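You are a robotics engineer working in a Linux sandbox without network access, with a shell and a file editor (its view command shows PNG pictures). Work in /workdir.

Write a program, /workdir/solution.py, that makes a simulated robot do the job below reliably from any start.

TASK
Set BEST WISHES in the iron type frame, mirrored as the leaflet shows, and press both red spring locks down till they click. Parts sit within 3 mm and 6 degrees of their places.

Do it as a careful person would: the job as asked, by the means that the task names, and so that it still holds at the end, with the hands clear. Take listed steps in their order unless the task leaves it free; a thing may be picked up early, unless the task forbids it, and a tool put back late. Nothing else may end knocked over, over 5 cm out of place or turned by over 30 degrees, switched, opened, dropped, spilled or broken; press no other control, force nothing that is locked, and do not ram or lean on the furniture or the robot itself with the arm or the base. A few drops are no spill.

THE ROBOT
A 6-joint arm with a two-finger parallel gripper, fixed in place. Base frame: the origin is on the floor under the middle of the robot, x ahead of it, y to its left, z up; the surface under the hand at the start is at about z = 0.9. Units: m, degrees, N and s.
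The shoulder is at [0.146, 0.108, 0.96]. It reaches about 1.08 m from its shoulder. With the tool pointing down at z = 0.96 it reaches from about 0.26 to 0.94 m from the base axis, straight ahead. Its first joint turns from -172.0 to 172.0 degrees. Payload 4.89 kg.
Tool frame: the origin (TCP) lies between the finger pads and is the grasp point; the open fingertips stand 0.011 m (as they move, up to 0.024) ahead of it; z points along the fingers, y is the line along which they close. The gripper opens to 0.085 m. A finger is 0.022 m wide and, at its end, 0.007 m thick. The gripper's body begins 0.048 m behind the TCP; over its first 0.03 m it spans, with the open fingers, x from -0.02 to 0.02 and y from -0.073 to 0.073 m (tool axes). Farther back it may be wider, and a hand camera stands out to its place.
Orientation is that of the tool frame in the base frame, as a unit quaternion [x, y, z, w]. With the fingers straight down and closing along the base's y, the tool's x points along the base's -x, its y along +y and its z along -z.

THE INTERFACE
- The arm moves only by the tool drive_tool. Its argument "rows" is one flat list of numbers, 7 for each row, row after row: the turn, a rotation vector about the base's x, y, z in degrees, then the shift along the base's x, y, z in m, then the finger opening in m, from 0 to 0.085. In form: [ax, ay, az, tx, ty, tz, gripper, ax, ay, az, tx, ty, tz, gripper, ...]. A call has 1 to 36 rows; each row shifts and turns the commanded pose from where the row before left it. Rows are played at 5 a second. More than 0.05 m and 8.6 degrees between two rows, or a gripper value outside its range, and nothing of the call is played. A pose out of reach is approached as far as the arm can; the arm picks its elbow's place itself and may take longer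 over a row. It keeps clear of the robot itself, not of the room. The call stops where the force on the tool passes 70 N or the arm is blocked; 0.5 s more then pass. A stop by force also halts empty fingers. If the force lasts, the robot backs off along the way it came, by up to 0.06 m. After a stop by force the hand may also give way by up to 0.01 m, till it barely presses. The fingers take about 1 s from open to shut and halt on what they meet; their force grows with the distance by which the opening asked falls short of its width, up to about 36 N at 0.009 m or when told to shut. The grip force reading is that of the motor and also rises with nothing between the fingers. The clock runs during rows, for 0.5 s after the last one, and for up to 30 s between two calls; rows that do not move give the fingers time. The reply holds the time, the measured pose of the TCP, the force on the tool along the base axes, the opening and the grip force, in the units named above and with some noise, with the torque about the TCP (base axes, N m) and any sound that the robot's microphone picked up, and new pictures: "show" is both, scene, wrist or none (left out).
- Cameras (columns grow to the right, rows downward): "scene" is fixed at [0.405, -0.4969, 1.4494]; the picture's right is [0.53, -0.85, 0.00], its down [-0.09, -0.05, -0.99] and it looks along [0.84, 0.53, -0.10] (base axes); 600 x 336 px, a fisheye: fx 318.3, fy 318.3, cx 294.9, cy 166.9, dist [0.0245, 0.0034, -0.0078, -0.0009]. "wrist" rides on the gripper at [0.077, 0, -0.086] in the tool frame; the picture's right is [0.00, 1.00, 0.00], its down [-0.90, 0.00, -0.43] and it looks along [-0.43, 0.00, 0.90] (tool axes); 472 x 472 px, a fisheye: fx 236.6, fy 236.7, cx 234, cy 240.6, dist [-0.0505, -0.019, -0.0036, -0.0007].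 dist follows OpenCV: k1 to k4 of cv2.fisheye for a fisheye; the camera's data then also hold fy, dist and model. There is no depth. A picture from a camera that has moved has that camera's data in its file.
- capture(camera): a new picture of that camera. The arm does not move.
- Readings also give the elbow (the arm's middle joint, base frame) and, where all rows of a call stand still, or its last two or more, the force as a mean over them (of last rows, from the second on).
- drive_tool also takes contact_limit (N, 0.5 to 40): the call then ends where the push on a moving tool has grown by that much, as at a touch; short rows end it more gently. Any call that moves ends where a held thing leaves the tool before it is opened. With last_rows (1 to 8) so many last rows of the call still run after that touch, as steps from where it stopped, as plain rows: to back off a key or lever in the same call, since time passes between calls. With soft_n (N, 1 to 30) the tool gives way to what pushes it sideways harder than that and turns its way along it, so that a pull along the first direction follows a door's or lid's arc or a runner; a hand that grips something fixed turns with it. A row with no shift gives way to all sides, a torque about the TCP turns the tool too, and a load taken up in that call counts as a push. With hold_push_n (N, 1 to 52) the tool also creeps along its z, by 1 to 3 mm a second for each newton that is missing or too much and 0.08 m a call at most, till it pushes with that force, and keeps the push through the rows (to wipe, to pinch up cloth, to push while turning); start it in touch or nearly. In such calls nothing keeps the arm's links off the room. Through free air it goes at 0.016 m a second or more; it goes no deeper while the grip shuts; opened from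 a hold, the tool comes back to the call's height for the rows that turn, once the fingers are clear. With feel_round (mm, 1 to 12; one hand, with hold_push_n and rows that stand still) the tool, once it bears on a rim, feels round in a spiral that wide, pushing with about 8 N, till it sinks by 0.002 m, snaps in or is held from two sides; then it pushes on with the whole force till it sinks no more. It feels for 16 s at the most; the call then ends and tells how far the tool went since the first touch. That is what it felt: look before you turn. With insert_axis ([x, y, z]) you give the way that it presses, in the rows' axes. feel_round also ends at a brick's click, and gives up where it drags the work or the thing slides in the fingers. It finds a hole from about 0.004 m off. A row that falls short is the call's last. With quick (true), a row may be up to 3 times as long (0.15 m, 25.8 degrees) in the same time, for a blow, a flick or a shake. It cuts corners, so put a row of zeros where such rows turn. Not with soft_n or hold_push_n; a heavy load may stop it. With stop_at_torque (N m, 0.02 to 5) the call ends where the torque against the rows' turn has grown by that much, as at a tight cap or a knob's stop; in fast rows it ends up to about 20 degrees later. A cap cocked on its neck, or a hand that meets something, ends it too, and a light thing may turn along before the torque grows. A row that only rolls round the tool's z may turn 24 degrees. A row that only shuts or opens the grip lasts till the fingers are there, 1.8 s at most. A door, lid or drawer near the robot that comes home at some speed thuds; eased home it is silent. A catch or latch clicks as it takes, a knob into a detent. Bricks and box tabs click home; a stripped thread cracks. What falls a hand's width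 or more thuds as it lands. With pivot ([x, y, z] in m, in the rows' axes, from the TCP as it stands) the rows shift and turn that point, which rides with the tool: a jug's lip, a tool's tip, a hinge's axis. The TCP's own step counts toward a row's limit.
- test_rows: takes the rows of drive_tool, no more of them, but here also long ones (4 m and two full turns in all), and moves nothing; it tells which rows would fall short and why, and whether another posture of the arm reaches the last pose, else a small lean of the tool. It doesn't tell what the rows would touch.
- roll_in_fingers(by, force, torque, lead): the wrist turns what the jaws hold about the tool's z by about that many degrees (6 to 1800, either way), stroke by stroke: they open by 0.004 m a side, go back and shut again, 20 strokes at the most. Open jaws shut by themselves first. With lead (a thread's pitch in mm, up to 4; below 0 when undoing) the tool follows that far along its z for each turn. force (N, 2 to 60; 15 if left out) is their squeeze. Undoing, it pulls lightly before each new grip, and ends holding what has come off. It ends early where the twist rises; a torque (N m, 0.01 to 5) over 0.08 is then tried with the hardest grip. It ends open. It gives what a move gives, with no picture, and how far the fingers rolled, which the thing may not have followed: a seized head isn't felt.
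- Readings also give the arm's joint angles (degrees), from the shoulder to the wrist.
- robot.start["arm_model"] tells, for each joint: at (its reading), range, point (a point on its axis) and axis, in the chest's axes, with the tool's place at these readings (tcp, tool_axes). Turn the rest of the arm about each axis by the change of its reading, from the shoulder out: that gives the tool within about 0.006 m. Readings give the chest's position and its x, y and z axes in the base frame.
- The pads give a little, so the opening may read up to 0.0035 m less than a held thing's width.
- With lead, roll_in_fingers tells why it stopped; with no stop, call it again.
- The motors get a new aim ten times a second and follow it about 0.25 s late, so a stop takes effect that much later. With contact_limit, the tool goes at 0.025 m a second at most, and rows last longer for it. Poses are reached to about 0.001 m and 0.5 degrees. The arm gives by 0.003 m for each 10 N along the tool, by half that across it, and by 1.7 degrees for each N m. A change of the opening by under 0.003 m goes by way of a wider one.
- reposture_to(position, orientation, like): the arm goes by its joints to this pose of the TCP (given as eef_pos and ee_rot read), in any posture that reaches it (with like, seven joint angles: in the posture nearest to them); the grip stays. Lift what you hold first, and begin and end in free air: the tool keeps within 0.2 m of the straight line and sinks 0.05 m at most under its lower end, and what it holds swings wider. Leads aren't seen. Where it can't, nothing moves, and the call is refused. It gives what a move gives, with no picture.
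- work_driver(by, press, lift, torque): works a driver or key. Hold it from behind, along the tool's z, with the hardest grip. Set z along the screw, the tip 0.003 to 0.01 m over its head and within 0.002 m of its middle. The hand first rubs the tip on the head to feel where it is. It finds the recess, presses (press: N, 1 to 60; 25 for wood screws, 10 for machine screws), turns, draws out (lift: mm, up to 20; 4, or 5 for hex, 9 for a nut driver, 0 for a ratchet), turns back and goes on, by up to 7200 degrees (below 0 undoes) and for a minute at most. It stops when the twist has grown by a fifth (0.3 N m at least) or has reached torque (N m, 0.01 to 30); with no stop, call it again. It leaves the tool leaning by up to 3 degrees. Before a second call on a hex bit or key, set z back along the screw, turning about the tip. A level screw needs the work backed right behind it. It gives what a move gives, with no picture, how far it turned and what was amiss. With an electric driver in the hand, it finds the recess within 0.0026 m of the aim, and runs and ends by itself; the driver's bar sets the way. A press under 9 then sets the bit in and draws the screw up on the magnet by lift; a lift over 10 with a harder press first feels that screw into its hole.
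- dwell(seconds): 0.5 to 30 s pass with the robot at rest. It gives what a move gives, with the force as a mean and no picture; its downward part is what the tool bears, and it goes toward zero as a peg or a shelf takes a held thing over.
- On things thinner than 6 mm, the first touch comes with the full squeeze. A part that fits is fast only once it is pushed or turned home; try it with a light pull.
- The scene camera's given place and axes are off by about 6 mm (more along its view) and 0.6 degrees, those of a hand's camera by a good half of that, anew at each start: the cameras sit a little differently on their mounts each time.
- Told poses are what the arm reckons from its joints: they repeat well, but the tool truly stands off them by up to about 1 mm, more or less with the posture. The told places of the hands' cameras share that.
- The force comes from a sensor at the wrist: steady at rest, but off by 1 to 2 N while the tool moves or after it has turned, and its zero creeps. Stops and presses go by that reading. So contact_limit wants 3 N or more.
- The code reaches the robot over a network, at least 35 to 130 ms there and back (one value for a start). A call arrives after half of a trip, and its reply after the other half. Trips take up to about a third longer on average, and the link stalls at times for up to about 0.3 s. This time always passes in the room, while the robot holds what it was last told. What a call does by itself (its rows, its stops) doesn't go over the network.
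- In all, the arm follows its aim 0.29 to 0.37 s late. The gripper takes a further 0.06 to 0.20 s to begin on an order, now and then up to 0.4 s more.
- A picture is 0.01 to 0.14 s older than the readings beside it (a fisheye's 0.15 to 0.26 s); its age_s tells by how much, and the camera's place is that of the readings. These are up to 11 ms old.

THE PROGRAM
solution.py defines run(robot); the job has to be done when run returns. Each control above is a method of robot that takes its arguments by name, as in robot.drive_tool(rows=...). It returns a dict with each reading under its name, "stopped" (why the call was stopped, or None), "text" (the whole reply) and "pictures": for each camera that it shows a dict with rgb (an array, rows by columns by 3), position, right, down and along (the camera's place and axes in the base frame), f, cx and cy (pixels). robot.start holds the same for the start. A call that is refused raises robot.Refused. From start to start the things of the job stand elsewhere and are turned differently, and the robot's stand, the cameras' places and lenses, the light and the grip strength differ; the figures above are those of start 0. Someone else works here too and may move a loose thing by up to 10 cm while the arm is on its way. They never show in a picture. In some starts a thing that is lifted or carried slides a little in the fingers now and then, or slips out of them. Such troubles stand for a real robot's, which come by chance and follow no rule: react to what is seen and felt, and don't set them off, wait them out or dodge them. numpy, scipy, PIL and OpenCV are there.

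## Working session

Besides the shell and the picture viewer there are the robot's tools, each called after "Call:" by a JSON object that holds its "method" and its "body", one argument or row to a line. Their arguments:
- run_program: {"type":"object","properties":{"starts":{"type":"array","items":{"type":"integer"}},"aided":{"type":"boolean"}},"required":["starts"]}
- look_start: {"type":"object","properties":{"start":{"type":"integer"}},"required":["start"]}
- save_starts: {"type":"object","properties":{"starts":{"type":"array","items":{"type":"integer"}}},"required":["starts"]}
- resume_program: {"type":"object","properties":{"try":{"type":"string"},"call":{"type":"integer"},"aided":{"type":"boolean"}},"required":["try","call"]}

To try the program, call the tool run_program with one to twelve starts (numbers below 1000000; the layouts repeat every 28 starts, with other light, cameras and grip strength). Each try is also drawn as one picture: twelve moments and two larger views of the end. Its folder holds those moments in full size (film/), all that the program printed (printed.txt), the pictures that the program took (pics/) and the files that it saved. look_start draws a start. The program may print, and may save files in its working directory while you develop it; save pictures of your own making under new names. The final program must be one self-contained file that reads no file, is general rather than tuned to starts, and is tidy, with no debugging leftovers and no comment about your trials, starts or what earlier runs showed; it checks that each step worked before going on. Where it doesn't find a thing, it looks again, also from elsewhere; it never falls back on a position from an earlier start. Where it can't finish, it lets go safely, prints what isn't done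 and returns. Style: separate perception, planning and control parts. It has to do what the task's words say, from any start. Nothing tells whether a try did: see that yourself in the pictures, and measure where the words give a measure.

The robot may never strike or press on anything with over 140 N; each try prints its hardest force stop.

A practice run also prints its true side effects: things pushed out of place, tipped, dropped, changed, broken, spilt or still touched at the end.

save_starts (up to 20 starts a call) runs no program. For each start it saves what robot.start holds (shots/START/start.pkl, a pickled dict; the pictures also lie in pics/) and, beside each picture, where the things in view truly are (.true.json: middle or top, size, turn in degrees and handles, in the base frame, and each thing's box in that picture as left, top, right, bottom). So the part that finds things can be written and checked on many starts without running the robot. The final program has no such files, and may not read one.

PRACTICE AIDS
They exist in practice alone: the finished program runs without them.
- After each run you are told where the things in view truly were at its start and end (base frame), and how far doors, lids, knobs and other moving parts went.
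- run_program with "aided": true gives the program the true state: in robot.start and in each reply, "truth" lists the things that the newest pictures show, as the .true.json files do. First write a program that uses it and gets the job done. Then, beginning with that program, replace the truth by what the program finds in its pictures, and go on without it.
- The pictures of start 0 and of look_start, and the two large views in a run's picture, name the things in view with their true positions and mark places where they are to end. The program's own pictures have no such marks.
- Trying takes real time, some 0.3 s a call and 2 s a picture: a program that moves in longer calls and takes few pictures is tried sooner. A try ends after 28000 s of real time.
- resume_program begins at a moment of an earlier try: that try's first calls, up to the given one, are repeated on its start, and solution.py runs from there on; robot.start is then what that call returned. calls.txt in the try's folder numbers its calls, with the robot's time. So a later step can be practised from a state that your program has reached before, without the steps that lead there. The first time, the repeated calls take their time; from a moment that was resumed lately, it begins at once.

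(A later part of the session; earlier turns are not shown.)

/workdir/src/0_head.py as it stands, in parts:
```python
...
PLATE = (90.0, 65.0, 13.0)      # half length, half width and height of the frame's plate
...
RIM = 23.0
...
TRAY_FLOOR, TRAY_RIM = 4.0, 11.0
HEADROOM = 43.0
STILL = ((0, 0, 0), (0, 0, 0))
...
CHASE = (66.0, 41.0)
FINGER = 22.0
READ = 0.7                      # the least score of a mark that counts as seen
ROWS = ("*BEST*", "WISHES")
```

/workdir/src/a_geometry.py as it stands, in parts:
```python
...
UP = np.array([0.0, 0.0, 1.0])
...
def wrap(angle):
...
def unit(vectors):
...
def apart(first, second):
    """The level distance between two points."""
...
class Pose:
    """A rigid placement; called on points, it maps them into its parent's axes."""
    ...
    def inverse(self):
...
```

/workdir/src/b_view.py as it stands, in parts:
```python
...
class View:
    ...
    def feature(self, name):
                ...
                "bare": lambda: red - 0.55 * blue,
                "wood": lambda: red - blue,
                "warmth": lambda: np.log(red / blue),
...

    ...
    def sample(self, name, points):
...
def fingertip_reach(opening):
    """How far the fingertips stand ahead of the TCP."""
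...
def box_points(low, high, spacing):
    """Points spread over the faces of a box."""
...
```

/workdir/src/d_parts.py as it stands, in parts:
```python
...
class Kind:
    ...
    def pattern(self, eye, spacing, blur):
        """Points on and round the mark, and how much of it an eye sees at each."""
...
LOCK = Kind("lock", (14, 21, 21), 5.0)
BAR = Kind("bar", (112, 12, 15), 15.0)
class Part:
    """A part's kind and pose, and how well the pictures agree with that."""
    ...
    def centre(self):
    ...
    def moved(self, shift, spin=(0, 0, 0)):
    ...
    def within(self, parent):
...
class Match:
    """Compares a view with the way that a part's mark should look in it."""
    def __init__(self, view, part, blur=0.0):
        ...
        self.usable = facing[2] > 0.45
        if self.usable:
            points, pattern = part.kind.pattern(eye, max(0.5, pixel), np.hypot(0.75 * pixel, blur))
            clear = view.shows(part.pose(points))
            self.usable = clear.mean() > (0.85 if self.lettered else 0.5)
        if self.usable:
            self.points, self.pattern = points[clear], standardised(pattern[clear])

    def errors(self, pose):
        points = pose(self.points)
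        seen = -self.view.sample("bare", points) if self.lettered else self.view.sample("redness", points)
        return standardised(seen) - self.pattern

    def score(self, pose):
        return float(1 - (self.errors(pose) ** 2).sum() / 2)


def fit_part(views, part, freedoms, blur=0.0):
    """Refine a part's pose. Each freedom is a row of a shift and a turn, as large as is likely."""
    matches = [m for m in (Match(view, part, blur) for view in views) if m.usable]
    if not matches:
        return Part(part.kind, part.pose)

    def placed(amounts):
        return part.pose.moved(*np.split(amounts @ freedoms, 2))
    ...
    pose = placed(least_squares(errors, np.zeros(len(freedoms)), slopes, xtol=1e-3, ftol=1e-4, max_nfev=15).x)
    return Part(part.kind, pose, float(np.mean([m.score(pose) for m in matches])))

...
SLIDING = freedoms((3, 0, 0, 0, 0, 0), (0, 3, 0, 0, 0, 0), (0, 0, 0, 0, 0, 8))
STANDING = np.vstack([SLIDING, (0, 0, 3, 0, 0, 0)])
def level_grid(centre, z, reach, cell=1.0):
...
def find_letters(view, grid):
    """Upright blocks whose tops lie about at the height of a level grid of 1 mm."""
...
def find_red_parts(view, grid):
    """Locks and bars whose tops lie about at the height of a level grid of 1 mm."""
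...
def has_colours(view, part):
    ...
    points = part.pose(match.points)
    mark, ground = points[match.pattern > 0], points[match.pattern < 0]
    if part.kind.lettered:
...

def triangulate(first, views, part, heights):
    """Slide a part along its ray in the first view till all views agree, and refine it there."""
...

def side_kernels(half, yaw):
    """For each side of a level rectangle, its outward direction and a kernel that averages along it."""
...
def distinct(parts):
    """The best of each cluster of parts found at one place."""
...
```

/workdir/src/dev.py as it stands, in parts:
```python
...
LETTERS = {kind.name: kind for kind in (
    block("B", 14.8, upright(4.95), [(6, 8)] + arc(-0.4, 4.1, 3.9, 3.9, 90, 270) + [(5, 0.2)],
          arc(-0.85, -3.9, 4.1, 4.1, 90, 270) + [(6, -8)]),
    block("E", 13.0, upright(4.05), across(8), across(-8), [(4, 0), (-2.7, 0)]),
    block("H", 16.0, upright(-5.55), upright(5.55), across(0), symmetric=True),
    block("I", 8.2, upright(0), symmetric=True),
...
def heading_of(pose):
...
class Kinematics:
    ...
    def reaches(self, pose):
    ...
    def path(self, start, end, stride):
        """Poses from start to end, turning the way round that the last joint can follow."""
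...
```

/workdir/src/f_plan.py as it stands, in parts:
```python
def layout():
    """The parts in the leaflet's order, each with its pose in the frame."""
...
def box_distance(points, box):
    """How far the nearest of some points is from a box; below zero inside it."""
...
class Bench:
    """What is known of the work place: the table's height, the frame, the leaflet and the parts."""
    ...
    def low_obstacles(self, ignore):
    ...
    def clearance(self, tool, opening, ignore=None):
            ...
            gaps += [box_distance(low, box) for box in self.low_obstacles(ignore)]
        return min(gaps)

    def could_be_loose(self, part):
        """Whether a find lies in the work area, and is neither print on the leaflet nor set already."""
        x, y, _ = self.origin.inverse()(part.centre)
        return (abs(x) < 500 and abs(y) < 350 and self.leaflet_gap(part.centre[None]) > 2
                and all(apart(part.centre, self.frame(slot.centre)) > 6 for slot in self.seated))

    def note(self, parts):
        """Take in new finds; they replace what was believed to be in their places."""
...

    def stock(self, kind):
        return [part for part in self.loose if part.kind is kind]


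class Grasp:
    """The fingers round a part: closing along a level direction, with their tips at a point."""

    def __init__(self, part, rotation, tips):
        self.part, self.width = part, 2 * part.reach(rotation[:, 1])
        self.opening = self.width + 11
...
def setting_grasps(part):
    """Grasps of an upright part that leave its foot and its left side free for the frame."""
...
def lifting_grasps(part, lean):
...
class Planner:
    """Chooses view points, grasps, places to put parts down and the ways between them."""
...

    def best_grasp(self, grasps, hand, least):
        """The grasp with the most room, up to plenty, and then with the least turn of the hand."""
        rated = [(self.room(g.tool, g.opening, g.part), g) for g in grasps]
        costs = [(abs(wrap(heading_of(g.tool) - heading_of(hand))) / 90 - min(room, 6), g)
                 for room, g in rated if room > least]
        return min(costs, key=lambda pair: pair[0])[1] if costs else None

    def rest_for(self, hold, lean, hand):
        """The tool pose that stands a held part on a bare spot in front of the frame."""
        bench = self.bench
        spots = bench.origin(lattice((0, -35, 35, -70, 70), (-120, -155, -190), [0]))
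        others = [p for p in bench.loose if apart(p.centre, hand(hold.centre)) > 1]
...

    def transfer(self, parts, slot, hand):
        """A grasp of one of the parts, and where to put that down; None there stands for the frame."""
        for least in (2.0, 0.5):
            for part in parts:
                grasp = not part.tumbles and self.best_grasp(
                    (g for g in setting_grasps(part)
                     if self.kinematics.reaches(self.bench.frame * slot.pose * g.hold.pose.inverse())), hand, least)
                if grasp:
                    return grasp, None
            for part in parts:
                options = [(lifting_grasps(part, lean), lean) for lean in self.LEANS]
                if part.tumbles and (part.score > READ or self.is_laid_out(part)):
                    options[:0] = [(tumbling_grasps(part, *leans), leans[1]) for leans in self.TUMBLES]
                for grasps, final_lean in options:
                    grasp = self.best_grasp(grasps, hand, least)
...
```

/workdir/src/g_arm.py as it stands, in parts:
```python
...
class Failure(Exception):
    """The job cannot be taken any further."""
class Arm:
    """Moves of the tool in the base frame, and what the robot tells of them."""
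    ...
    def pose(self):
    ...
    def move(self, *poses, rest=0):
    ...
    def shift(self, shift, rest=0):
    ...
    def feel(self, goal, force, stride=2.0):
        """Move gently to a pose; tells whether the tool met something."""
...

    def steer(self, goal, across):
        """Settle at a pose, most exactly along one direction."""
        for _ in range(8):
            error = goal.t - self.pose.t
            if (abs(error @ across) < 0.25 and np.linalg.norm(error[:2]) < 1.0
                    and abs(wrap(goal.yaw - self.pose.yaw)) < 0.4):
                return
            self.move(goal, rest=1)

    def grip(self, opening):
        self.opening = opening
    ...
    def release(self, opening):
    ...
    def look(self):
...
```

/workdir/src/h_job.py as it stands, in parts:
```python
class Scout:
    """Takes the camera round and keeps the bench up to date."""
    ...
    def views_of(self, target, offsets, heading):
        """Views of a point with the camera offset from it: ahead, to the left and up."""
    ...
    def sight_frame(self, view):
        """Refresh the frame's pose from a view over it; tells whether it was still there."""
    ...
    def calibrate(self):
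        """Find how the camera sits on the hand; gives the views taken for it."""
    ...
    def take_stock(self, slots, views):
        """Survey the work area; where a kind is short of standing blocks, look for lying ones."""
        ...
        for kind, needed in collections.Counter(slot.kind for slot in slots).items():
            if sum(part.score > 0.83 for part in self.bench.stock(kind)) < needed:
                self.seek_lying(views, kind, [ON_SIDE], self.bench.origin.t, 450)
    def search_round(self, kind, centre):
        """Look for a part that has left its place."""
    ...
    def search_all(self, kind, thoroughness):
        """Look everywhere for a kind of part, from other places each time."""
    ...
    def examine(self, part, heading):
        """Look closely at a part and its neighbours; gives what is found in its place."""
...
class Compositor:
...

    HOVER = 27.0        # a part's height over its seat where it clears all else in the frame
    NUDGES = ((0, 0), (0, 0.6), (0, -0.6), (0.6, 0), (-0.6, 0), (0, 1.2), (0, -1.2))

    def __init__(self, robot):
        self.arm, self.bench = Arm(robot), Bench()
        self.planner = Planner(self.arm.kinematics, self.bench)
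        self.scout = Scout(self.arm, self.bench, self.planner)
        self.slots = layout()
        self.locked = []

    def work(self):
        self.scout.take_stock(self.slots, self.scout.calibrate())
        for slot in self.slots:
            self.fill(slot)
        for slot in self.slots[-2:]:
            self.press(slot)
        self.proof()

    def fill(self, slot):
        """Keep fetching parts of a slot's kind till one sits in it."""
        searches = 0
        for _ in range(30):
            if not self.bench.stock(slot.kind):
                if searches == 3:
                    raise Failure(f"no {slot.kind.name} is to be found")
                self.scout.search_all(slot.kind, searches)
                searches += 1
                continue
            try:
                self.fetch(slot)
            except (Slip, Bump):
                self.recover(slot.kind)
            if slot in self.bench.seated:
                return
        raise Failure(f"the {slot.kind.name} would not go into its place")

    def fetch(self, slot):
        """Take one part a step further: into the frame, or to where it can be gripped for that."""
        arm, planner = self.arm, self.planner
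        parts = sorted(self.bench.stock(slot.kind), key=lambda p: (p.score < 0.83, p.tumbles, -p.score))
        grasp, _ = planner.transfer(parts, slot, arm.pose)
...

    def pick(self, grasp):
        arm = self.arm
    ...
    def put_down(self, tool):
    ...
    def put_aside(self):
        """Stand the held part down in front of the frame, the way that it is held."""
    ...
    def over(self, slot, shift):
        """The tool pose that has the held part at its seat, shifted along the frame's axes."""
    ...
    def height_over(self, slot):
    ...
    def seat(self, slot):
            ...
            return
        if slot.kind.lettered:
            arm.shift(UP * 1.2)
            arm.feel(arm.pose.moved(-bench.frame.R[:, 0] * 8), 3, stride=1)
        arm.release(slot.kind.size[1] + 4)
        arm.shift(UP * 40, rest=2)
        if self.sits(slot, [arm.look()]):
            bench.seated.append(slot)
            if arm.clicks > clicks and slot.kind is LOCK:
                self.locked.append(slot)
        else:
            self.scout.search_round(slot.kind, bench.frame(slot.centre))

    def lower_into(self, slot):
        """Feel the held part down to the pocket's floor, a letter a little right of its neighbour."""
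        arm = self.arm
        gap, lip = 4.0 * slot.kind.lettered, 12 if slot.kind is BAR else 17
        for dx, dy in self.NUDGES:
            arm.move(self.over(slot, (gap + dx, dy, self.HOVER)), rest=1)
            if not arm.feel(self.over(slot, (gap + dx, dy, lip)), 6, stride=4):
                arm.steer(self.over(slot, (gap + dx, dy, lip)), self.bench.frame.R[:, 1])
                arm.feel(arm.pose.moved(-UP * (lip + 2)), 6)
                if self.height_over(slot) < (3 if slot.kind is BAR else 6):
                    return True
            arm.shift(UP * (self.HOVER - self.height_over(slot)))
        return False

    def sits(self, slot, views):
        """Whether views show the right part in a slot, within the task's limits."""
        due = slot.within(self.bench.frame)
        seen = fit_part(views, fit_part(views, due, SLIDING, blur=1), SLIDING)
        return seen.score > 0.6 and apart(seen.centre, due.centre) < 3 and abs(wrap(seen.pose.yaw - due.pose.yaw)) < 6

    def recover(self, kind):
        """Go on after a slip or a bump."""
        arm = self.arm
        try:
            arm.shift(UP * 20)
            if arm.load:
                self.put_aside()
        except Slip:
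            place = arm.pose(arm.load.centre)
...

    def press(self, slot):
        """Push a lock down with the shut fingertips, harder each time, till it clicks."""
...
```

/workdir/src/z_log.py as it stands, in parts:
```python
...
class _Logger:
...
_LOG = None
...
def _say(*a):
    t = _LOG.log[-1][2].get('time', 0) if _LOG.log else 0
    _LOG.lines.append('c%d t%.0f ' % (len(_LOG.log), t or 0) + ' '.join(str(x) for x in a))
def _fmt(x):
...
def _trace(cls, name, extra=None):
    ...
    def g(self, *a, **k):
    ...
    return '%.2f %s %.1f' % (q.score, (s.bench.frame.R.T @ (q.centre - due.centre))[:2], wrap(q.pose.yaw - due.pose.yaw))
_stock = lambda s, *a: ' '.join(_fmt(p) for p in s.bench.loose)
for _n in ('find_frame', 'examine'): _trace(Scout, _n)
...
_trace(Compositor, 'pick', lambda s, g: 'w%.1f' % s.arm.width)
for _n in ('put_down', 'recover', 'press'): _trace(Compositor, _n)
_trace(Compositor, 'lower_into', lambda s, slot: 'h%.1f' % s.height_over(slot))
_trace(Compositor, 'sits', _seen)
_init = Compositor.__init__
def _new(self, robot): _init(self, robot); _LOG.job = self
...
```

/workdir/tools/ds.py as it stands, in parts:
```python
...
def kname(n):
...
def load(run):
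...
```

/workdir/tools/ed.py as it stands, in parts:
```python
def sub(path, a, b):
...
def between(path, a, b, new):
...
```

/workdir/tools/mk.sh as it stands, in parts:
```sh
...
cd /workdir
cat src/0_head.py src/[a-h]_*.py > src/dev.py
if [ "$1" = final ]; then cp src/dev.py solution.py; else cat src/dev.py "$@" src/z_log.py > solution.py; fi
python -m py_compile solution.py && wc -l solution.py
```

```bash
cd /workdir && python - <<'E'
import sys; sys.path.insert(0,'tools')
from ed import *
between('d_parts.py','''        if self.usable:
            self.points, self.pattern''','    def score(self, pose):','''        if self.usable:
            self.points = points[clear]
            x, y = self.points[:, :2].T
            shading = [x ** 0, x, y, x * x, x * y, y * y] if self.lettered else [x ** 0]
            self.shading = np.linalg.qr(np.transpose(shading))[0]
            self.mark = pattern[clear] > pattern[clear].mean()
            self.pattern = self.detail(pattern[clear])

    def detail(self, values):
        """What is left of some values without their smooth shading, scaled to unit length."""
        return unit(values - self.shading @ (values @ self.shading))

    def errors(self, pose):
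        return self.detail(self.view.sample("ink" if self.lettered else "redness", pose(self.points))) - self.pattern

''')
sub('d_parts.py','points[match.pattern > 0], points[match.pattern < 0]','points[match.mark], points[~match.mark]')
sub('b_view.py','''                "wood": lambda''','''                "ink": lambda: -np.log(np.maximum(red - 0.55 * blue, 1) + 8),
                "wood": lambda''')
between('d_parts.py','def triangulate(','def side_kernels','''def triangulate(first, views, part, table):
    """Slide a part along its ray in the first view till all views agree, and refine it there."""
    ray, level = part.pose.t - first.camera.t, table + part.kind.size[2]
    tries = [part.moved(ray * (z - part.pose.t[2]) / ray[2]) for z in level + np.arange(-3, 38, 1.0)]
    matches = [m for m in (Match(view, part, blur=0.7) for view in views) if m.usable]
    if not matches:
        return Part(part.kind, part.pose)
    scores = np.array([[m.score(t.pose) for m in matches] for t in tries])
    best = (np.maximum(scores, 0.4) ** 2).sum(1).argmax()
    agreeing = [m.view for m, score in zip(matches, scores[best]) if score > 0.55]
    if len(agreeing) < 2:
        return Part(part.kind, part.pose, part.score * (0.85 if len(matches) == 1 else 0.7))
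    part = fit_part(agreeing, tries[best], STANDING)
    drop = min((part.pose.t[2] - level - floor for floor in FLOORS), key=abs)
    if abs(drop) < 2.5:
        part = fit_part(agreeing, part.moved(-ray * drop / ray[2]), SLIDING)
    part.score *= (0.7 + 0.3 * len(agreeing) / len(matches)) * (1 if abs(drop) < 2.5 else 0.85)
    return part


def find_parts(views, table, centre=None, reach=190):
    """The upright parts that the views show, under each camera or round a given centre."""
    found = []
    for view in views:
        grid = level_grid(view.camera.t if centre is None else centre, table + 23, reach)
        for part in find_letters(view, grid) + find_red_parts(view, grid):
            if not any(p.kind is part.kind and p.score > 0.85 and apart(p.centre, part.centre) < 6 for p in found):
                found.append(triangulate(view, views, part, table))
    return distinct(part for part in found if part.score > 0.76)


''')
sub('0_head.py','HEADROOM =','FLOORS = (0.0, TRAY_FLOOR, PLATE[2], RIM, 28.0, 36.0)     # heights that a part may rest on\nHEADROOM =')

# planning
sub('f_plan.py','''        return min(gaps)

    def could_be_loose''','''        return min(gaps)

    def closing_room(self, grasp):
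        """The room between all that the fingers sweep as they close and everything else."""
        tip, half = fingertip_reach(grasp.width), grasp.opening / 2
        points = grasp.tool(box_points((-FINGER / 2, -half, tip - 20), (FINGER / 2, half, tip), 3))
        return min(box_distance(points, box) for box in self.low_obstacles(grasp.part))

    def could_be_loose''')
sub('f_plan.py','''    def stock(self, kind):
        return [part for part in self.loose if part.kind is kind]
''','''    def stock(self, kind):
        return [part for part in self.loose if part.kind is kind]

    def strays(self):
        """The loose parts that lie in or on the frame's pocket, from right to left."""
        places = [(self.frame.inverse()(part.centre), part) for part in self.loose if part.score > SURE or part.tumbles]
        return [part for (x, y, _), part in sorted(places, key=lambda pair: -pair[0][0])
                if abs(x) < CHASE[0] + 5 and abs(y) < CHASE[1] + 5]
''')
sub('0_head.py','READ = 0.7 ','SURE = 0.83                     # the least score of a find that is relied on\nREAD = 0.7 ')
between('f_plan.py','    def best_grasp(','    def rest_for','''    def best_grasp(self, grasps, hand, least):
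        """The grasp with the most room, up to plenty, and then with the least turn of the hand."""
        costs = []
        for grasp in grasps:
            grasp.opening = grasp.width + (11 if least > 1 else 6)
            room = min(self.room(grasp.tool, grasp.opening, grasp.part), self.bench.closing_room(grasp))
            if room > least:
                costs.append((abs(wrap(heading_of(grasp.tool) - heading_of(hand))) / 90 - min(room, 6), grasp))
        return min(costs, key=lambda pair: pair[0])[1] if costs else None

''')
between('f_plan.py','    def transfer(','            for part in parts:\n                options','''    def transfer(self, parts, slot, hand):
        """A grasp of one of the parts, and where to put that down; None there stands for the slot."""
        for least in (2.0, 0.3):
            for part in (p for p in parts if slot and not p.tumbles):
                grasps = [g for g in setting_grasps(part)
                          if self.kinematics.reaches(self.bench.frame * slot.pose * g.hold.pose.inverse())]
                if grasp := self.best_grasp(grasps, hand, least):
                    return grasp, None
''')
sub('f_plan.py','''                options = [(lifting_grasps(part, lean), lean) for lean in self.LEANS]
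''','''                options = [(lifting_grasps(part, lean), lean) for lean in self.LEANS]
                if not part.tumbles:
                    options.insert(1, (setting_grasps(part), 0))
''')
# arm
between('g_arm.py','    def steer(','    def grip(','''    def steer(self, goal, across):
        """Settle at a pose, most exactly along one direction."""
        for _ in range(5):
            error = goal.t - self.pose.t
            if (abs(error @ across) < 0.38 and np.linalg.norm(error[:2]) < 1.0
                    and abs(wrap(goal.yaw - self.pose.yaw)) < 0.6):
                return
            self.move(goal, rest=1)

''')
sub('h_job.py','part.score > 0.83 for part in self.bench.stock','part.score > SURE for part in self.bench.stock')
between('h_job.py','    HOVER = 27.0','    def pick(','''    HOVER = 27.0        # a part's height over its seat where it clears all else in the frame
    NUDGES = ((0, 0), (0, 0.6), (0, -0.6), (-0.6, 0), (0, 1.2), (0, -1.2))

    def __init__(self, robot):
        self.arm, self.bench = Arm(robot), Bench()
        self.planner = Planner(self.arm.kinematics, self.bench)
        self.scout = Scout(self.arm, self.bench, self.planner)
        self.slots = layout()
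        self.locked = []
        self.searches = collections.Counter()

    def work(self):
        self.scout.take_stock(self.slots, self.scout.calibrate())
        self.fill(self.slots[:-2])
        self.proof()
        self.fill(self.slots)
        for slot in self.slots[-2:]:
            self.press(slot)
        self.proof()

    def fill(self, slots):
        """Keep working on the first empty slot till a part sits in each."""
        tries = collections.Counter()
        while slot := next((s for s in slots if s not in self.bench.seated), None):
            tries[slot] += 1
            if tries[slot] > 12:
                raise Failure(f"the {slot.kind.name} would not go into its place")
            try:
                self.advance(slot)
            except (Slip, Bump):
                self.recover()

    def advance(self, slot):
        strays, stock = self.bench.strays(), self.bench.stock(slot.kind)
        if strays:
            self.fetch(strays[:1], slot if strays == strays[:1] and strays[0] in stock else None)
        elif stock:
            self.fetch(sorted(stock, key=lambda p: (p.score < SURE, p.tumbles, -p.score)), slot)
        elif self.searches[slot.kind] < 3:
            self.scout.search_all(slot.kind, self.searches[slot.kind])
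            self.searches[slot.kind] += 1
        else:
            raise Failure(f"no {slot.kind.name} is to be found")

    def fetch(self, parts, slot):
        """Take one of some parts a step further: into the slot, or to where it is easy to grip."""
        arm, planner = self.arm, self.planner
        grasp, _ = planner.transfer(parts, slot, arm.pose)
        believed = grasp.part if grasp else parts[0]
        part = self.scout.examine(believed, heading_of(grasp.tool if grasp else arm.pose))
        if part is None:
            self.scout.search_round(believed.kind, believed.centre)
        elif part.kind is believed.kind and np.linalg.norm(part.centre - believed.centre) < 5:
            grasp, rest = planner.transfer([part], slot, arm.pose)
            if grasp is None:
                raise Failure(f"the {part.kind.name} cannot be gripped where it is")
            if not self.pick(grasp):
                return
            if rest:
                self.put_down(rest)
            else:
                self.seat(slot)

''')
between('h_job.py','        if slot.kind.lettered:\n            arm.shift(UP * 1.2)','    def press(','''        if slot.kind.lettered:
            self.pack(slot)
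        arm.feel(arm.pose.moved(-UP * (self.height_over(slot) + 1)), 4)
        arm.release(slot.kind.size[1] + 4)
        arm.shift(UP * 40, rest=2)
        bench.seated.append(slot)
        if arm.clicks > clicks and slot.kind is LOCK:
            self.locked.append(slot)
        if not self.sits(slot, [arm.look()]):
            self.proof()

    def lower_into(self, slot):
        """Feel the held part into the pocket, to just over its floor; a letter off its neighbour."""
        arm = self.arm
        gap, lip = 4.0 * slot.kind.lettered, 12 if slot.kind is BAR else 17
        for dx, dy in self.NUDGES:
            arm.move(self.over(slot, (gap + dx, dy, self.HOVER)), rest=1)
            if not arm.feel(self.over(slot, (gap + dx, dy, lip)), 6, stride=4):
                arm.steer(self.over(slot, (gap + dx, dy, lip)), self.bench.frame.R[:, 1])
                if arm.feel(arm.pose.moved(-UP * (self.height_over(slot) - 2.5)), 6) and self.height_over(slot) < 6:
                    arm.shift(UP * 2)
                    return True
                if self.height_over(slot) < 6:
                    return True
            elif slot.kind is LOCK:
                self.close_up(slot)
            else:
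                gap = min(gap + 4, 12) * slot.kind.lettered
            arm.shift(UP * (self.HOVER - self.height_over(slot)))
        return False

    def pack(self, slot):
        """Push the held letter to the left, against the letters before it."""
        arm, left = self.arm, -self.bench.frame.R[:, 0]
        for force in (3.5, 6):
            short = (self.over(slot, (0, 0, 0)).t - arm.pose.t) @ left
            if short > 1.0:
                arm.feel(arm.pose.moved(left * (short + 1.5)), force, stride=1)

    def close_up(self, slot):
        """Push a row together with the held lock, just over the rim, to make room for that."""
        arm = self.arm
        arm.move(self.over(slot, (7, 0, self.HOVER)))
        if not arm.feel(self.over(slot, (7, 0, 12.5)), 6):
            arm.feel(self.over(slot, (-1.5, 0, 12.5)), 3.5, stride=1)
            arm.shift(self.bench.frame.R[:, 0] * 2)

    def sits(self, slot, views):
        """Whether views show the right part in a slot; a letter may still have to be closed up."""
        due = slot.within(self.bench.frame)
        seen = fit_part(views, fit_part(views, due, SLIDING, blur=1), SLIDING)
        x, y, _ = (seen.centre - due.centre) @ self.bench.frame.R
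        return (seen.score > READ and -3 < x < (3 if self.locked else 5) and abs(y) < 3
                and abs(wrap(seen.pose.yaw - due.pose.yaw)) < 6)

    def proof(self):
        """Look the work over. A part that is amiss counts as loose again, with all after it in its row."""
        bench = self.bench
        self.arm.opening = 85
        views = []
        while not (views and self.scout.sight_frame(views[-1])):
            views = self.scout.views_of(bench.frame((0, 0, 36)), ((-40, -45, 135), (-40, 45, 135)), bench.frame.yaw + 90)
        amiss = [slot for slot in bench.seated if not self.sits(slot, views)]
        bench.seated = [slot for slot in bench.seated if not any(
            a.pose.t[1] == slot.pose.t[1] and a.pose.t[0] <= slot.pose.t[0] for a in amiss)]
        if amiss and not self.locked:
            self.scout.search_round(amiss[0].kind, bench.frame(amiss[0].centre))

    def recover(self):
        """Go on after a slip or a bump."""
        arm = self.arm
        try:
            place = arm.pose.t
            arm.shift(UP * 15)
            if arm.load:
                self.put_aside()
        except Slip:
            kind, place = arm.load.kind, arm.pose.t
            arm.release(60)
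            self.scout.search_round(kind, place)

''')
sub('h_job.py','''            place = arm.pose.t
            arm.shift(UP * 15)''','''            arm.shift(UP * 15)''')
sub('z_log.py',"t = _LOG.log[-1][2].get('time', 0) if _LOG.log else 0","t = next((r['time'] for _, _, r in _LOG.log[::-1] if r.get('time')), 0)")
sub('z_log.py',"_stock = lambda s, *a: ' '.join(_fmt(p) for p in s.bench.loose)","_stock = lambda s, *a: ' '.join(_fmt(p) for p in s.bench.loose if p.kind is a[0] or p.tumbles or p.score < SURE) + ' | ' + ''.join(sorted(p.kind.name[0] for p in s.bench.loose))")
sub('z_log.py',"('put_down', 'recover', 'press')","('put_down', 'recover', 'press', 'close_up', 'proof')")
sub('z_log.py',"_trace(Compositor, 'sits', _seen)","_trace(Compositor, 'sits', _seen)\n_trace(Compositor, 'pack', lambda s, slot: (s.arm.pose.t - s.over(slot, (0, 0, 0)).t) @ s.bench.frame.R)")
E
tools/mk.sh && (OMP_NUM_THREADS=1 python tools/t2.py 0 > /tmp/a.txt & OMP_NUM_THREADS=1 python tools/t2.py 1 > /tmp/b.txt; wait; cat /tmp/a.txt /tmp/b.txt | sed 's/leaf.*//; s/, \[[^]]*\])/)/g')
```

```text
1608 solution.py
start0 23s miss ['*', 'W'] wrong [] false 1 [('L', 0.8)] 
start2 19s miss [] wrong [] false 0 [] 
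start4 21s miss ['W'] wrong [] false 0 [] 
start7 22s miss [] wrong [] false 2 [('L', 0.79), ('L', 0.77)] 
start9 23s miss [] wrong [] false 0 [] 
start11 22s miss [] wrong [] false 1 [('L', 0.79)] 
start14 21s miss ['W', 'S'] wrong [] false 1 [('L', 0.8)] 
[0.79 0.80 0.84 0.89 0.94] [0.38 0.53 0.39 0.61] [1.00 1.37 0.50 3.35]
start1 25s miss [] wrong [] false 1 [('L', 0.76)] 
start3 27s miss ['B'] wrong [] false 2 [('L', 0.78), ('L', 0.78)] 
start5 25s miss ['*'] wrong [] false 1 [('L', 0.8)] 
start8 24s miss [] wrong [] false 0 [] 
start10 27s miss ['E'] wrong [] false 0 [] 
start13 23s miss [] wrong [] false 1 [('L', 0.79)] 
[0.78 0.80 0.83 0.88 0.93] [0.49 0.44 0.47 0.94] [1.23 1.43 2.50 5.72]
```

```bash
cd /workdir && cat > tools/t11.py <<'E'
import sys; sys.path.insert(0,'tools')
from ds import *
for s,k in ((0,'*'),(0,'W'),(4,'W'),(14,'W'),(10,'E')):
    V,F,T=load('runs/008_start%d'%s)
    for t in T:
        if kname(t['name'])==k and t['tilt']<5:
            kind=LETTERS[k]; p=Part(kind,Pose.level([1000*t['centre'][0],1000*t['centre'][1],1000*t['foot_top_z'][0]+23],t['yaw']))
            o=[]
            for v in V:
                if Match(v,p).usable:
                    d=[q for q in find_letters(v,level_grid(p.centre,923,25)) if apart(q.centre,p.centre)<10]
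                    o.append('%.0f:%.2f%s'%(np.linalg.norm(v.camera.t-p.pose.t),fit_part([v],p,SLIDING).score,'>%s%.2f>%.2f'%(d[0].kind.name,d[0].score,triangulate(v,V,d[0],900).score) if d else ''))
            print(s,k,F.inverse()(p.centre).round(),*o)
E
OMP_NUM_THREADS=1 python tools/t11.py
```

```text
0 * [-241.00   56.00   16.00] 337:0.69 261:0.76>*0.78>0.75 298:0.74>*0.76>0.75 328:0.69 205:0.93>*0.94>0.75 178:0.95>*0.96>0.75
0 * [345.00 -39.00  12.00] 195:0.95>*0.95>0.80
0 W [-232.00 -181.00   12.00] 172:0.92>W0.92>0.64 301:0.35
4 W [-288.00  147.00   12.00] 281:0.74 240:0.85>W0.85>0.70 366:0.55>L0.78>0.49
14 W [-232.00 -100.00   16.00] 231:0.75 341:0.52 201:0.95>W0.95>0.71 322:0.80>W0.80>0.75 180:0.94>W0.94>0.75
10 E [259.00 100.00  16.00] 333:0.75 237:0.96>E0.96>0.73 337:0.75>L0.81>0.55 299:0.89>E0.89>0.74 181:0.96>E0.97>0.72
10 E [192.00 -89.00  16.00] 245:0.94>E0.95>0.84 265:0.92>E0.92>0.79 213:0.95>E0.95>0.84 193:0.96>E0.96>0.84 249:0.94>E0.95>0.84
```

```bash
cd /workdir && python - <<'E'
import sys; sys.path.insert(0,'tools')
from ed import *
between('d_parts.py','''    matches = [m for m in (Match(view, part, blur=0.7)''','def find_parts(','''    matches = usable_matches(views, part, blur=0.7)
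    scores = np.array([[m.score(t.pose) for m in matches] for t in tries])
    best = (np.maximum(scores, 0.4) ** 2).sum(1).argmax()
    agreeing, drop = [m.view for m, score in zip(matches, scores[best]) if score > 0.55], np.inf
    if len(agreeing) > 1:
        part = fit_part(agreeing, tries[best], STANDING)
        drop = min((part.pose.t[2] - level - floor for floor in FLOORS), key=abs)
    if abs(drop) < 2.5:
        part = fit_part(agreeing, part.moved(-ray * drop / ray[2]), SLIDING)
    return Part(part.kind, part.pose, agreement(usable_matches(views, part), part.pose) * (1 if abs(drop) < 2.5 else 0.87))


''')
sub('d_parts.py','''def fit_part(views, part, freedoms, blur=0.0):''','''def usable_matches(views, part, blur=0.0):
    return [match for match in (Match(view, part, blur) for view in views) if match.usable]


def agreement(matches, pose):
    """The views' mean score for a pose; the nearest of them count the most."""
    weights = [np.linalg.norm(match.view.camera.t - pose.t) ** -6 for match in matches]
    return float(np.average([match.score(pose) for match in matches], weights=weights)) if matches else 0.0


def fit_part(views, part, freedoms, blur=0.0):''')
sub('d_parts.py','''    matches = [m for m in (Match(view, part, blur) for view in views) if m.usable]
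    if not matches:
        return Part(part.kind, part.pose)

    def placed''','''    matches = usable_matches(views, part, blur)
    if not matches:
        return Part(part.kind, part.pose)

    def placed''')
sub('d_parts.py','float(np.mean([m.score(pose) for m in matches])))','agreement(matches, pose))')
E
tools/mk.sh && (OMP_NUM_THREADS=1 python tools/t2.py 0 > /tmp/a.txt & OMP_NUM_THREADS=1 python tools/t2.py 1 > /tmp/b.txt; wait; cat /tmp/a.txt /tmp/b.txt | sed 's/leaf.*//; s/, \[[^]]*\])/)/g')
```

```text
1614 solution.py
start0 20s miss [] wrong [] false 1 [('L', 0.81)] 
start2 19s miss [] wrong [] false 2 [('L', 0.78), ('I', 0.77)] 
start4 21s miss [] wrong [] false 0 [] 
start7 19s miss [] wrong [] false 2 [('L', 0.81), ('L', 0.79)] 
start9 28s miss [] wrong [] false 0 [] 
start11 23s miss [] wrong [] false 1 [('L', 0.8)] 
start14 20s miss ['S'] wrong [] false 1 [('L', 0.82)] 
[0.78 0.85 0.87 0.93 0.95] [0.38 0.52 0.39 0.57] [1.00 1.37 0.50 2.59]
start1 23s miss [] wrong [] false 1 [('L', 0.79)] 
start3 25s miss ['B'] wrong [] false 1 [('L', 0.8)] 
start5 24s miss ['*'] wrong [] false 1 [('L', 0.83)] 
start8 21s miss [] wrong [] false 0 [] 
start10 24s miss [] wrong [] false 0 [] 
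start13 21s miss ['I'] wrong [] false 1 [('L', 0.79)] 
[0.81 0.84 0.85 0.91 0.95] [0.48 0.44 0.47 0.93] [1.23 1.43 2.50 5.72]
```

Call:
{"method": "run_program", "body": {
  "starts": [0,1,5],
  "aided": true
}}

```text
start 0: the program ran to its end; ended at 574 s after 353 calls; force stops 0; side effects: none; picture: runs/014_start0/film.png
truly, at the start (base frame, m): spacing bar middle [0.636, -0.085, 0.907], turned -144.0 degrees; diamond block middle [0.963, -0.014, 0.916], turned 128.0 degrees; letter t block middle [0.829, -0.213, 0.912], turned 101.0 degrees; letter s block middle [0.877, -0.18, 0.912], turned 128.0 degrees; letter e block middle [0.536, -0.377, 0.912], turned 140.0 degrees; letter b block middle [0.728, -0.002, 0.912], turned 77.0 degrees; diamond block middle [0.482, -0.361, 0.912], turned 60.0 degrees; letter s block middle [0.901, 0.131, 0.912], turned -94.0 degrees; letter e block middle [0.559, -0.357, 0.906], turned -140.0 degrees; letter h block middle [0.906, -0.059, 0.916], turned -129.0 degrees; letter s block middle [0.441, -0.169, 0.912], turned -171.0 degrees; letter i block middle [0.697, -0.361, 0.912], turned -32.0 degrees; letter w block middle [0.79, 0.147, 0.912], turned -140.0 degrees; spring lock middle [0.76, 0.107, 0.91], turned -55.0 degrees; spring lock middle [0.804, -0.258, 0.91], turned 115.0 degrees; letter o block middle [0.549, -0.244, 0.916], turned -148.0 degrees
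truly, at the end (base frame, m): spacing bar middle [0.754, -0.145, 0.92], turned -135.0 degrees; diamond block middle [0.745, -0.177, 0.925], turned -135.0 degrees; letter t block middle [0.785, -0.137, 0.925], turned -135.0 degrees; letter s block middle [0.877, -0.18, 0.912], turned 128.0 degrees; letter e block middle [0.766, -0.156, 0.925], turned -135.0 degrees; letter b block middle [0.756, -0.166, 0.925], turned -135.0 degrees; diamond block middle [0.796, -0.126, 0.925], turned -135.0 degrees; letter s block middle [0.773, -0.102, 0.925], turned 45.0 degrees; letter e block middle [0.559, -0.357, 0.906], turned -140.0 degrees; letter h block middle [0.906, -0.059, 0.916], turned -129.0 degrees; letter s block middle [0.775, -0.147, 0.925], turned 45.0 degrees; letter i block middle [0.697, -0.361, 0.912], turned -32.0 degrees; letter w block middle [0.79, 0.147, 0.912], turned -140.0 degrees; spring lock middle [0.76, 0.107, 0.91], turned -55.0 degrees; spring lock middle [0.804, -0.258, 0.91], turned 115.0 degrees; letter o block middle [0.549, -0.244, 0.916], turned -148.0 degrees
Stopped: Failure('the E would not go into its place')
~~~~~~~~^^^^^^^^^
  File "solution.py", line 1131, in grip
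    self.play([STILL])
    ~~~~~~~~~^^^^^^^^^
  File "solution.py", line 1092, in play
    self.reply = self.robot.drive_tool(rows=np.ravel(rows[first:first + 36]).tolist(), **options)
                 ~~~~~~~~~~~~~~~~~~~~~^^^^^^^^^^^^^^^^^^^^^^^^^^^^^^^^^^^^^^^^^^^^^^^^^^^^^^^^^^^
  File "solution.py", line 1556, in call
    r = getattr(s._r, name)(**kw); s.log.append((name, kw, r))
           ~~~~~~~~~~~~^^
Refused: 0.09079999999999999 is not a number from 0 to 0.085

start 1: the program ran to its end; ended at 601 s after 291 calls; force stops 0; side effects: book rest was pushed out of place; sample book leaflet was pushed out of place; picture: runs/014_start1/film.png
truly, at the start (base frame, m): spacing bar middle [0.853, -0.061, 0.907], turned -49.0 degrees; diamond block middle [0.734, -0.197, 0.912], turned -46.0 degrees; letter t block middle [0.267, -0.252, 0.907], turned -14.0 degrees; letter s block middle [0.676, -0.226, 0.912], turned -10.0 degrees; letter e block middle [0.417, -0.443, 0.912], turned 155.0 degrees; letter b block middle [0.521, -0.044, 0.912], turned 59.0 degrees; diamond block middle [0.444, -0.048, 0.912], turned 102.0 degrees; letter s block middle [0.608, 0.03, 0.916], turned -79.0 degrees; letter e block middle [0.345, -0.392, 0.912], turned -64.0 degrees; letter h block middle [0.467, -0.154, 0.912], turned 117.0 degrees; letter s block middle [0.477, -0.297, 0.916], turned 169.0 degrees; letter i block middle [0.465, -0.48, 0.912], turned 166.0 degrees; letter w block middle [0.699, -0.072, 0.916], turned 131.0 degrees; spring lock middle [0.387, -0.088, 0.91], turned -32.0 degrees; spring lock middle [0.436, -0.106, 0.91], turned -124.0 degrees; type tray middle [0.641, 0.007, 0.905], turned -133.0 degrees
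truly, at the end (base frame, m): spacing bar middle [0.576, -0.18, 0.92], turned 45.0 degrees; diamond block middle [0.734, -0.197, 0.912], turned -46.0 degrees; letter t block middle [0.267, -0.252, 0.907], turned -14.0 degrees; letter s block middle [0.676, -0.226, 0.912], turned -10.0 degrees; letter e block middle [0.417, -0.443, 0.912], turned 155.0 degrees; letter b block middle [0.521, -0.044, 0.912], turned 59.0 degrees; diamond block middle [0.619, -0.161, 0.925], turned -135.0 degrees; letter s block middle [0.608, 0.03, 0.916], turned -79.0 degrees; letter e block middle [0.345, -0.392, 0.912], turned -64.0 degrees; letter h block middle [0.467, -0.154, 0.912], turned 117.0 degrees; letter s block middle [0.477, -0.297, 0.916], turned 169.0 degrees; letter i block middle [0.465, -0.48, 0.912], turned 166.0 degrees; letter w block middle [0.699, -0.072, 0.916], turned 131.0 degrees; spring lock middle [0.387, -0.088, 0.91], turned -32.0 degrees; spring lock middle [0.436, -0.106, 0.91], turned -124.0 degrees; letter l block middle [0.68, 0.007, 0.916], turned -136.0 degrees
Stopped: Failure('the T would not go into its place')
pening)
    ~~~~~~~~~^^^^^^^^^
  File "solution.py", line 1131, in grip
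    self.play([STILL])
    ~~~~~~~~~^^^^^^^^^
  File "solution.py", line 1092, in play
    self.reply = self.robot.drive_tool(rows=np.ravel(rows[first:first + 36]).tolist(), **options)
                 ~~~~~~~~~~~~~~~~~~~~~^^^^^^^^^^^^^^^^^^^^^^^^^^^^^^^^^^^^^^^^^^^^^^^^^^^^^^^^^^^
  File "solution.py", line 1556, in call
    r = getattr(s._r, name)(**kw); s.log.append((name, kw, r))
           ~~~~~~~~~~~~^^
Refused: 0.0911 is not a number from 0 to 0.085

start 5: the program ran to its end; ended at 995 s after 437 calls; force stops 0; side effects: none; picture: runs/014_start5/film.png
truly, at the start (base frame, m): spacing bar middle [0.605, -0.128, 0.907], turned -131.0 degrees; letter t block middle [0.492, -0.14, 0.912], turned 140.0 degrees; letter s block middle [0.804, 0.073, 0.912], turned -163.0 degrees; letter e block middle [0.595, -0.05, 0.912], turned 86.0 degrees; letter b block middle [0.634, -0.015, 0.912], turned 107.0 degrees; diamond block middle [0.424, -0.358, 0.912], turned 61.0 degrees; letter s block middle [0.83, -0.218, 0.912], turned 30.0 degrees; letter e block middle [0.4, -0.208, 0.912], turned 108.0 degrees; letter h block middle [0.751, 0.013, 0.916], turned -125.0 degrees; letter s block middle [0.574, -0.4, 0.916], turned 156.0 degrees; letter i block middle [0.434, -0.246, 0.912], turned 40.0 degrees; letter w block middle [0.69, -0.08, 0.912], turned -47.0 degrees; spring lock middle [0.386, -0.258, 0.91], turned -168.0 degrees; spring lock middle [0.542, -0.116, 0.91], turned 31.0 degrees
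truly, at the end (base frame, m): spacing bar middle [0.682, -0.215, 0.92], turned 45.0 degrees; letter s block middle [0.804, 0.073, 0.912], turned -163.0 degrees; letter b block middle [0.685, -0.237, 0.925], turned -134.0 degrees; letter s block middle [0.83, -0.218, 0.912], turned 30.0 degrees; letter h block middle [0.751, 0.013, 0.916], turned -125.0 degrees; letter w block middle [0.69, -0.08, 0.912], turned -47.0 degrees; spring lock middle [0.542, -0.116, 0.91], turned 31.0 degrees; purple swatch card middle [0.371, -0.678, 0.915], turned -135.0 degrees; orange swatch card middle [0.306, -0.618, 0.915], turned -135.0 degrees; card rest middle [0.276, -0.587, 0.907], turned -135.0 degrees; front cover middle [0.247, -0.558, 0.916], turned -135.0 degrees; green swatch card middle [0.182, -0.493, 0.915], turned -135.0 degrees; type tray middle [0.566, -0.34, 0.905], turned -135.0 degrees; sample book leaflet middle [0.28, -0.998, 1.033], turned -135.0 degrees
Stopped: Failure('the * would not go into its place')
Not done: set *, set S, set E, set H, set S, set I, set W, set lock, set lock, click a lock, click a lock
```

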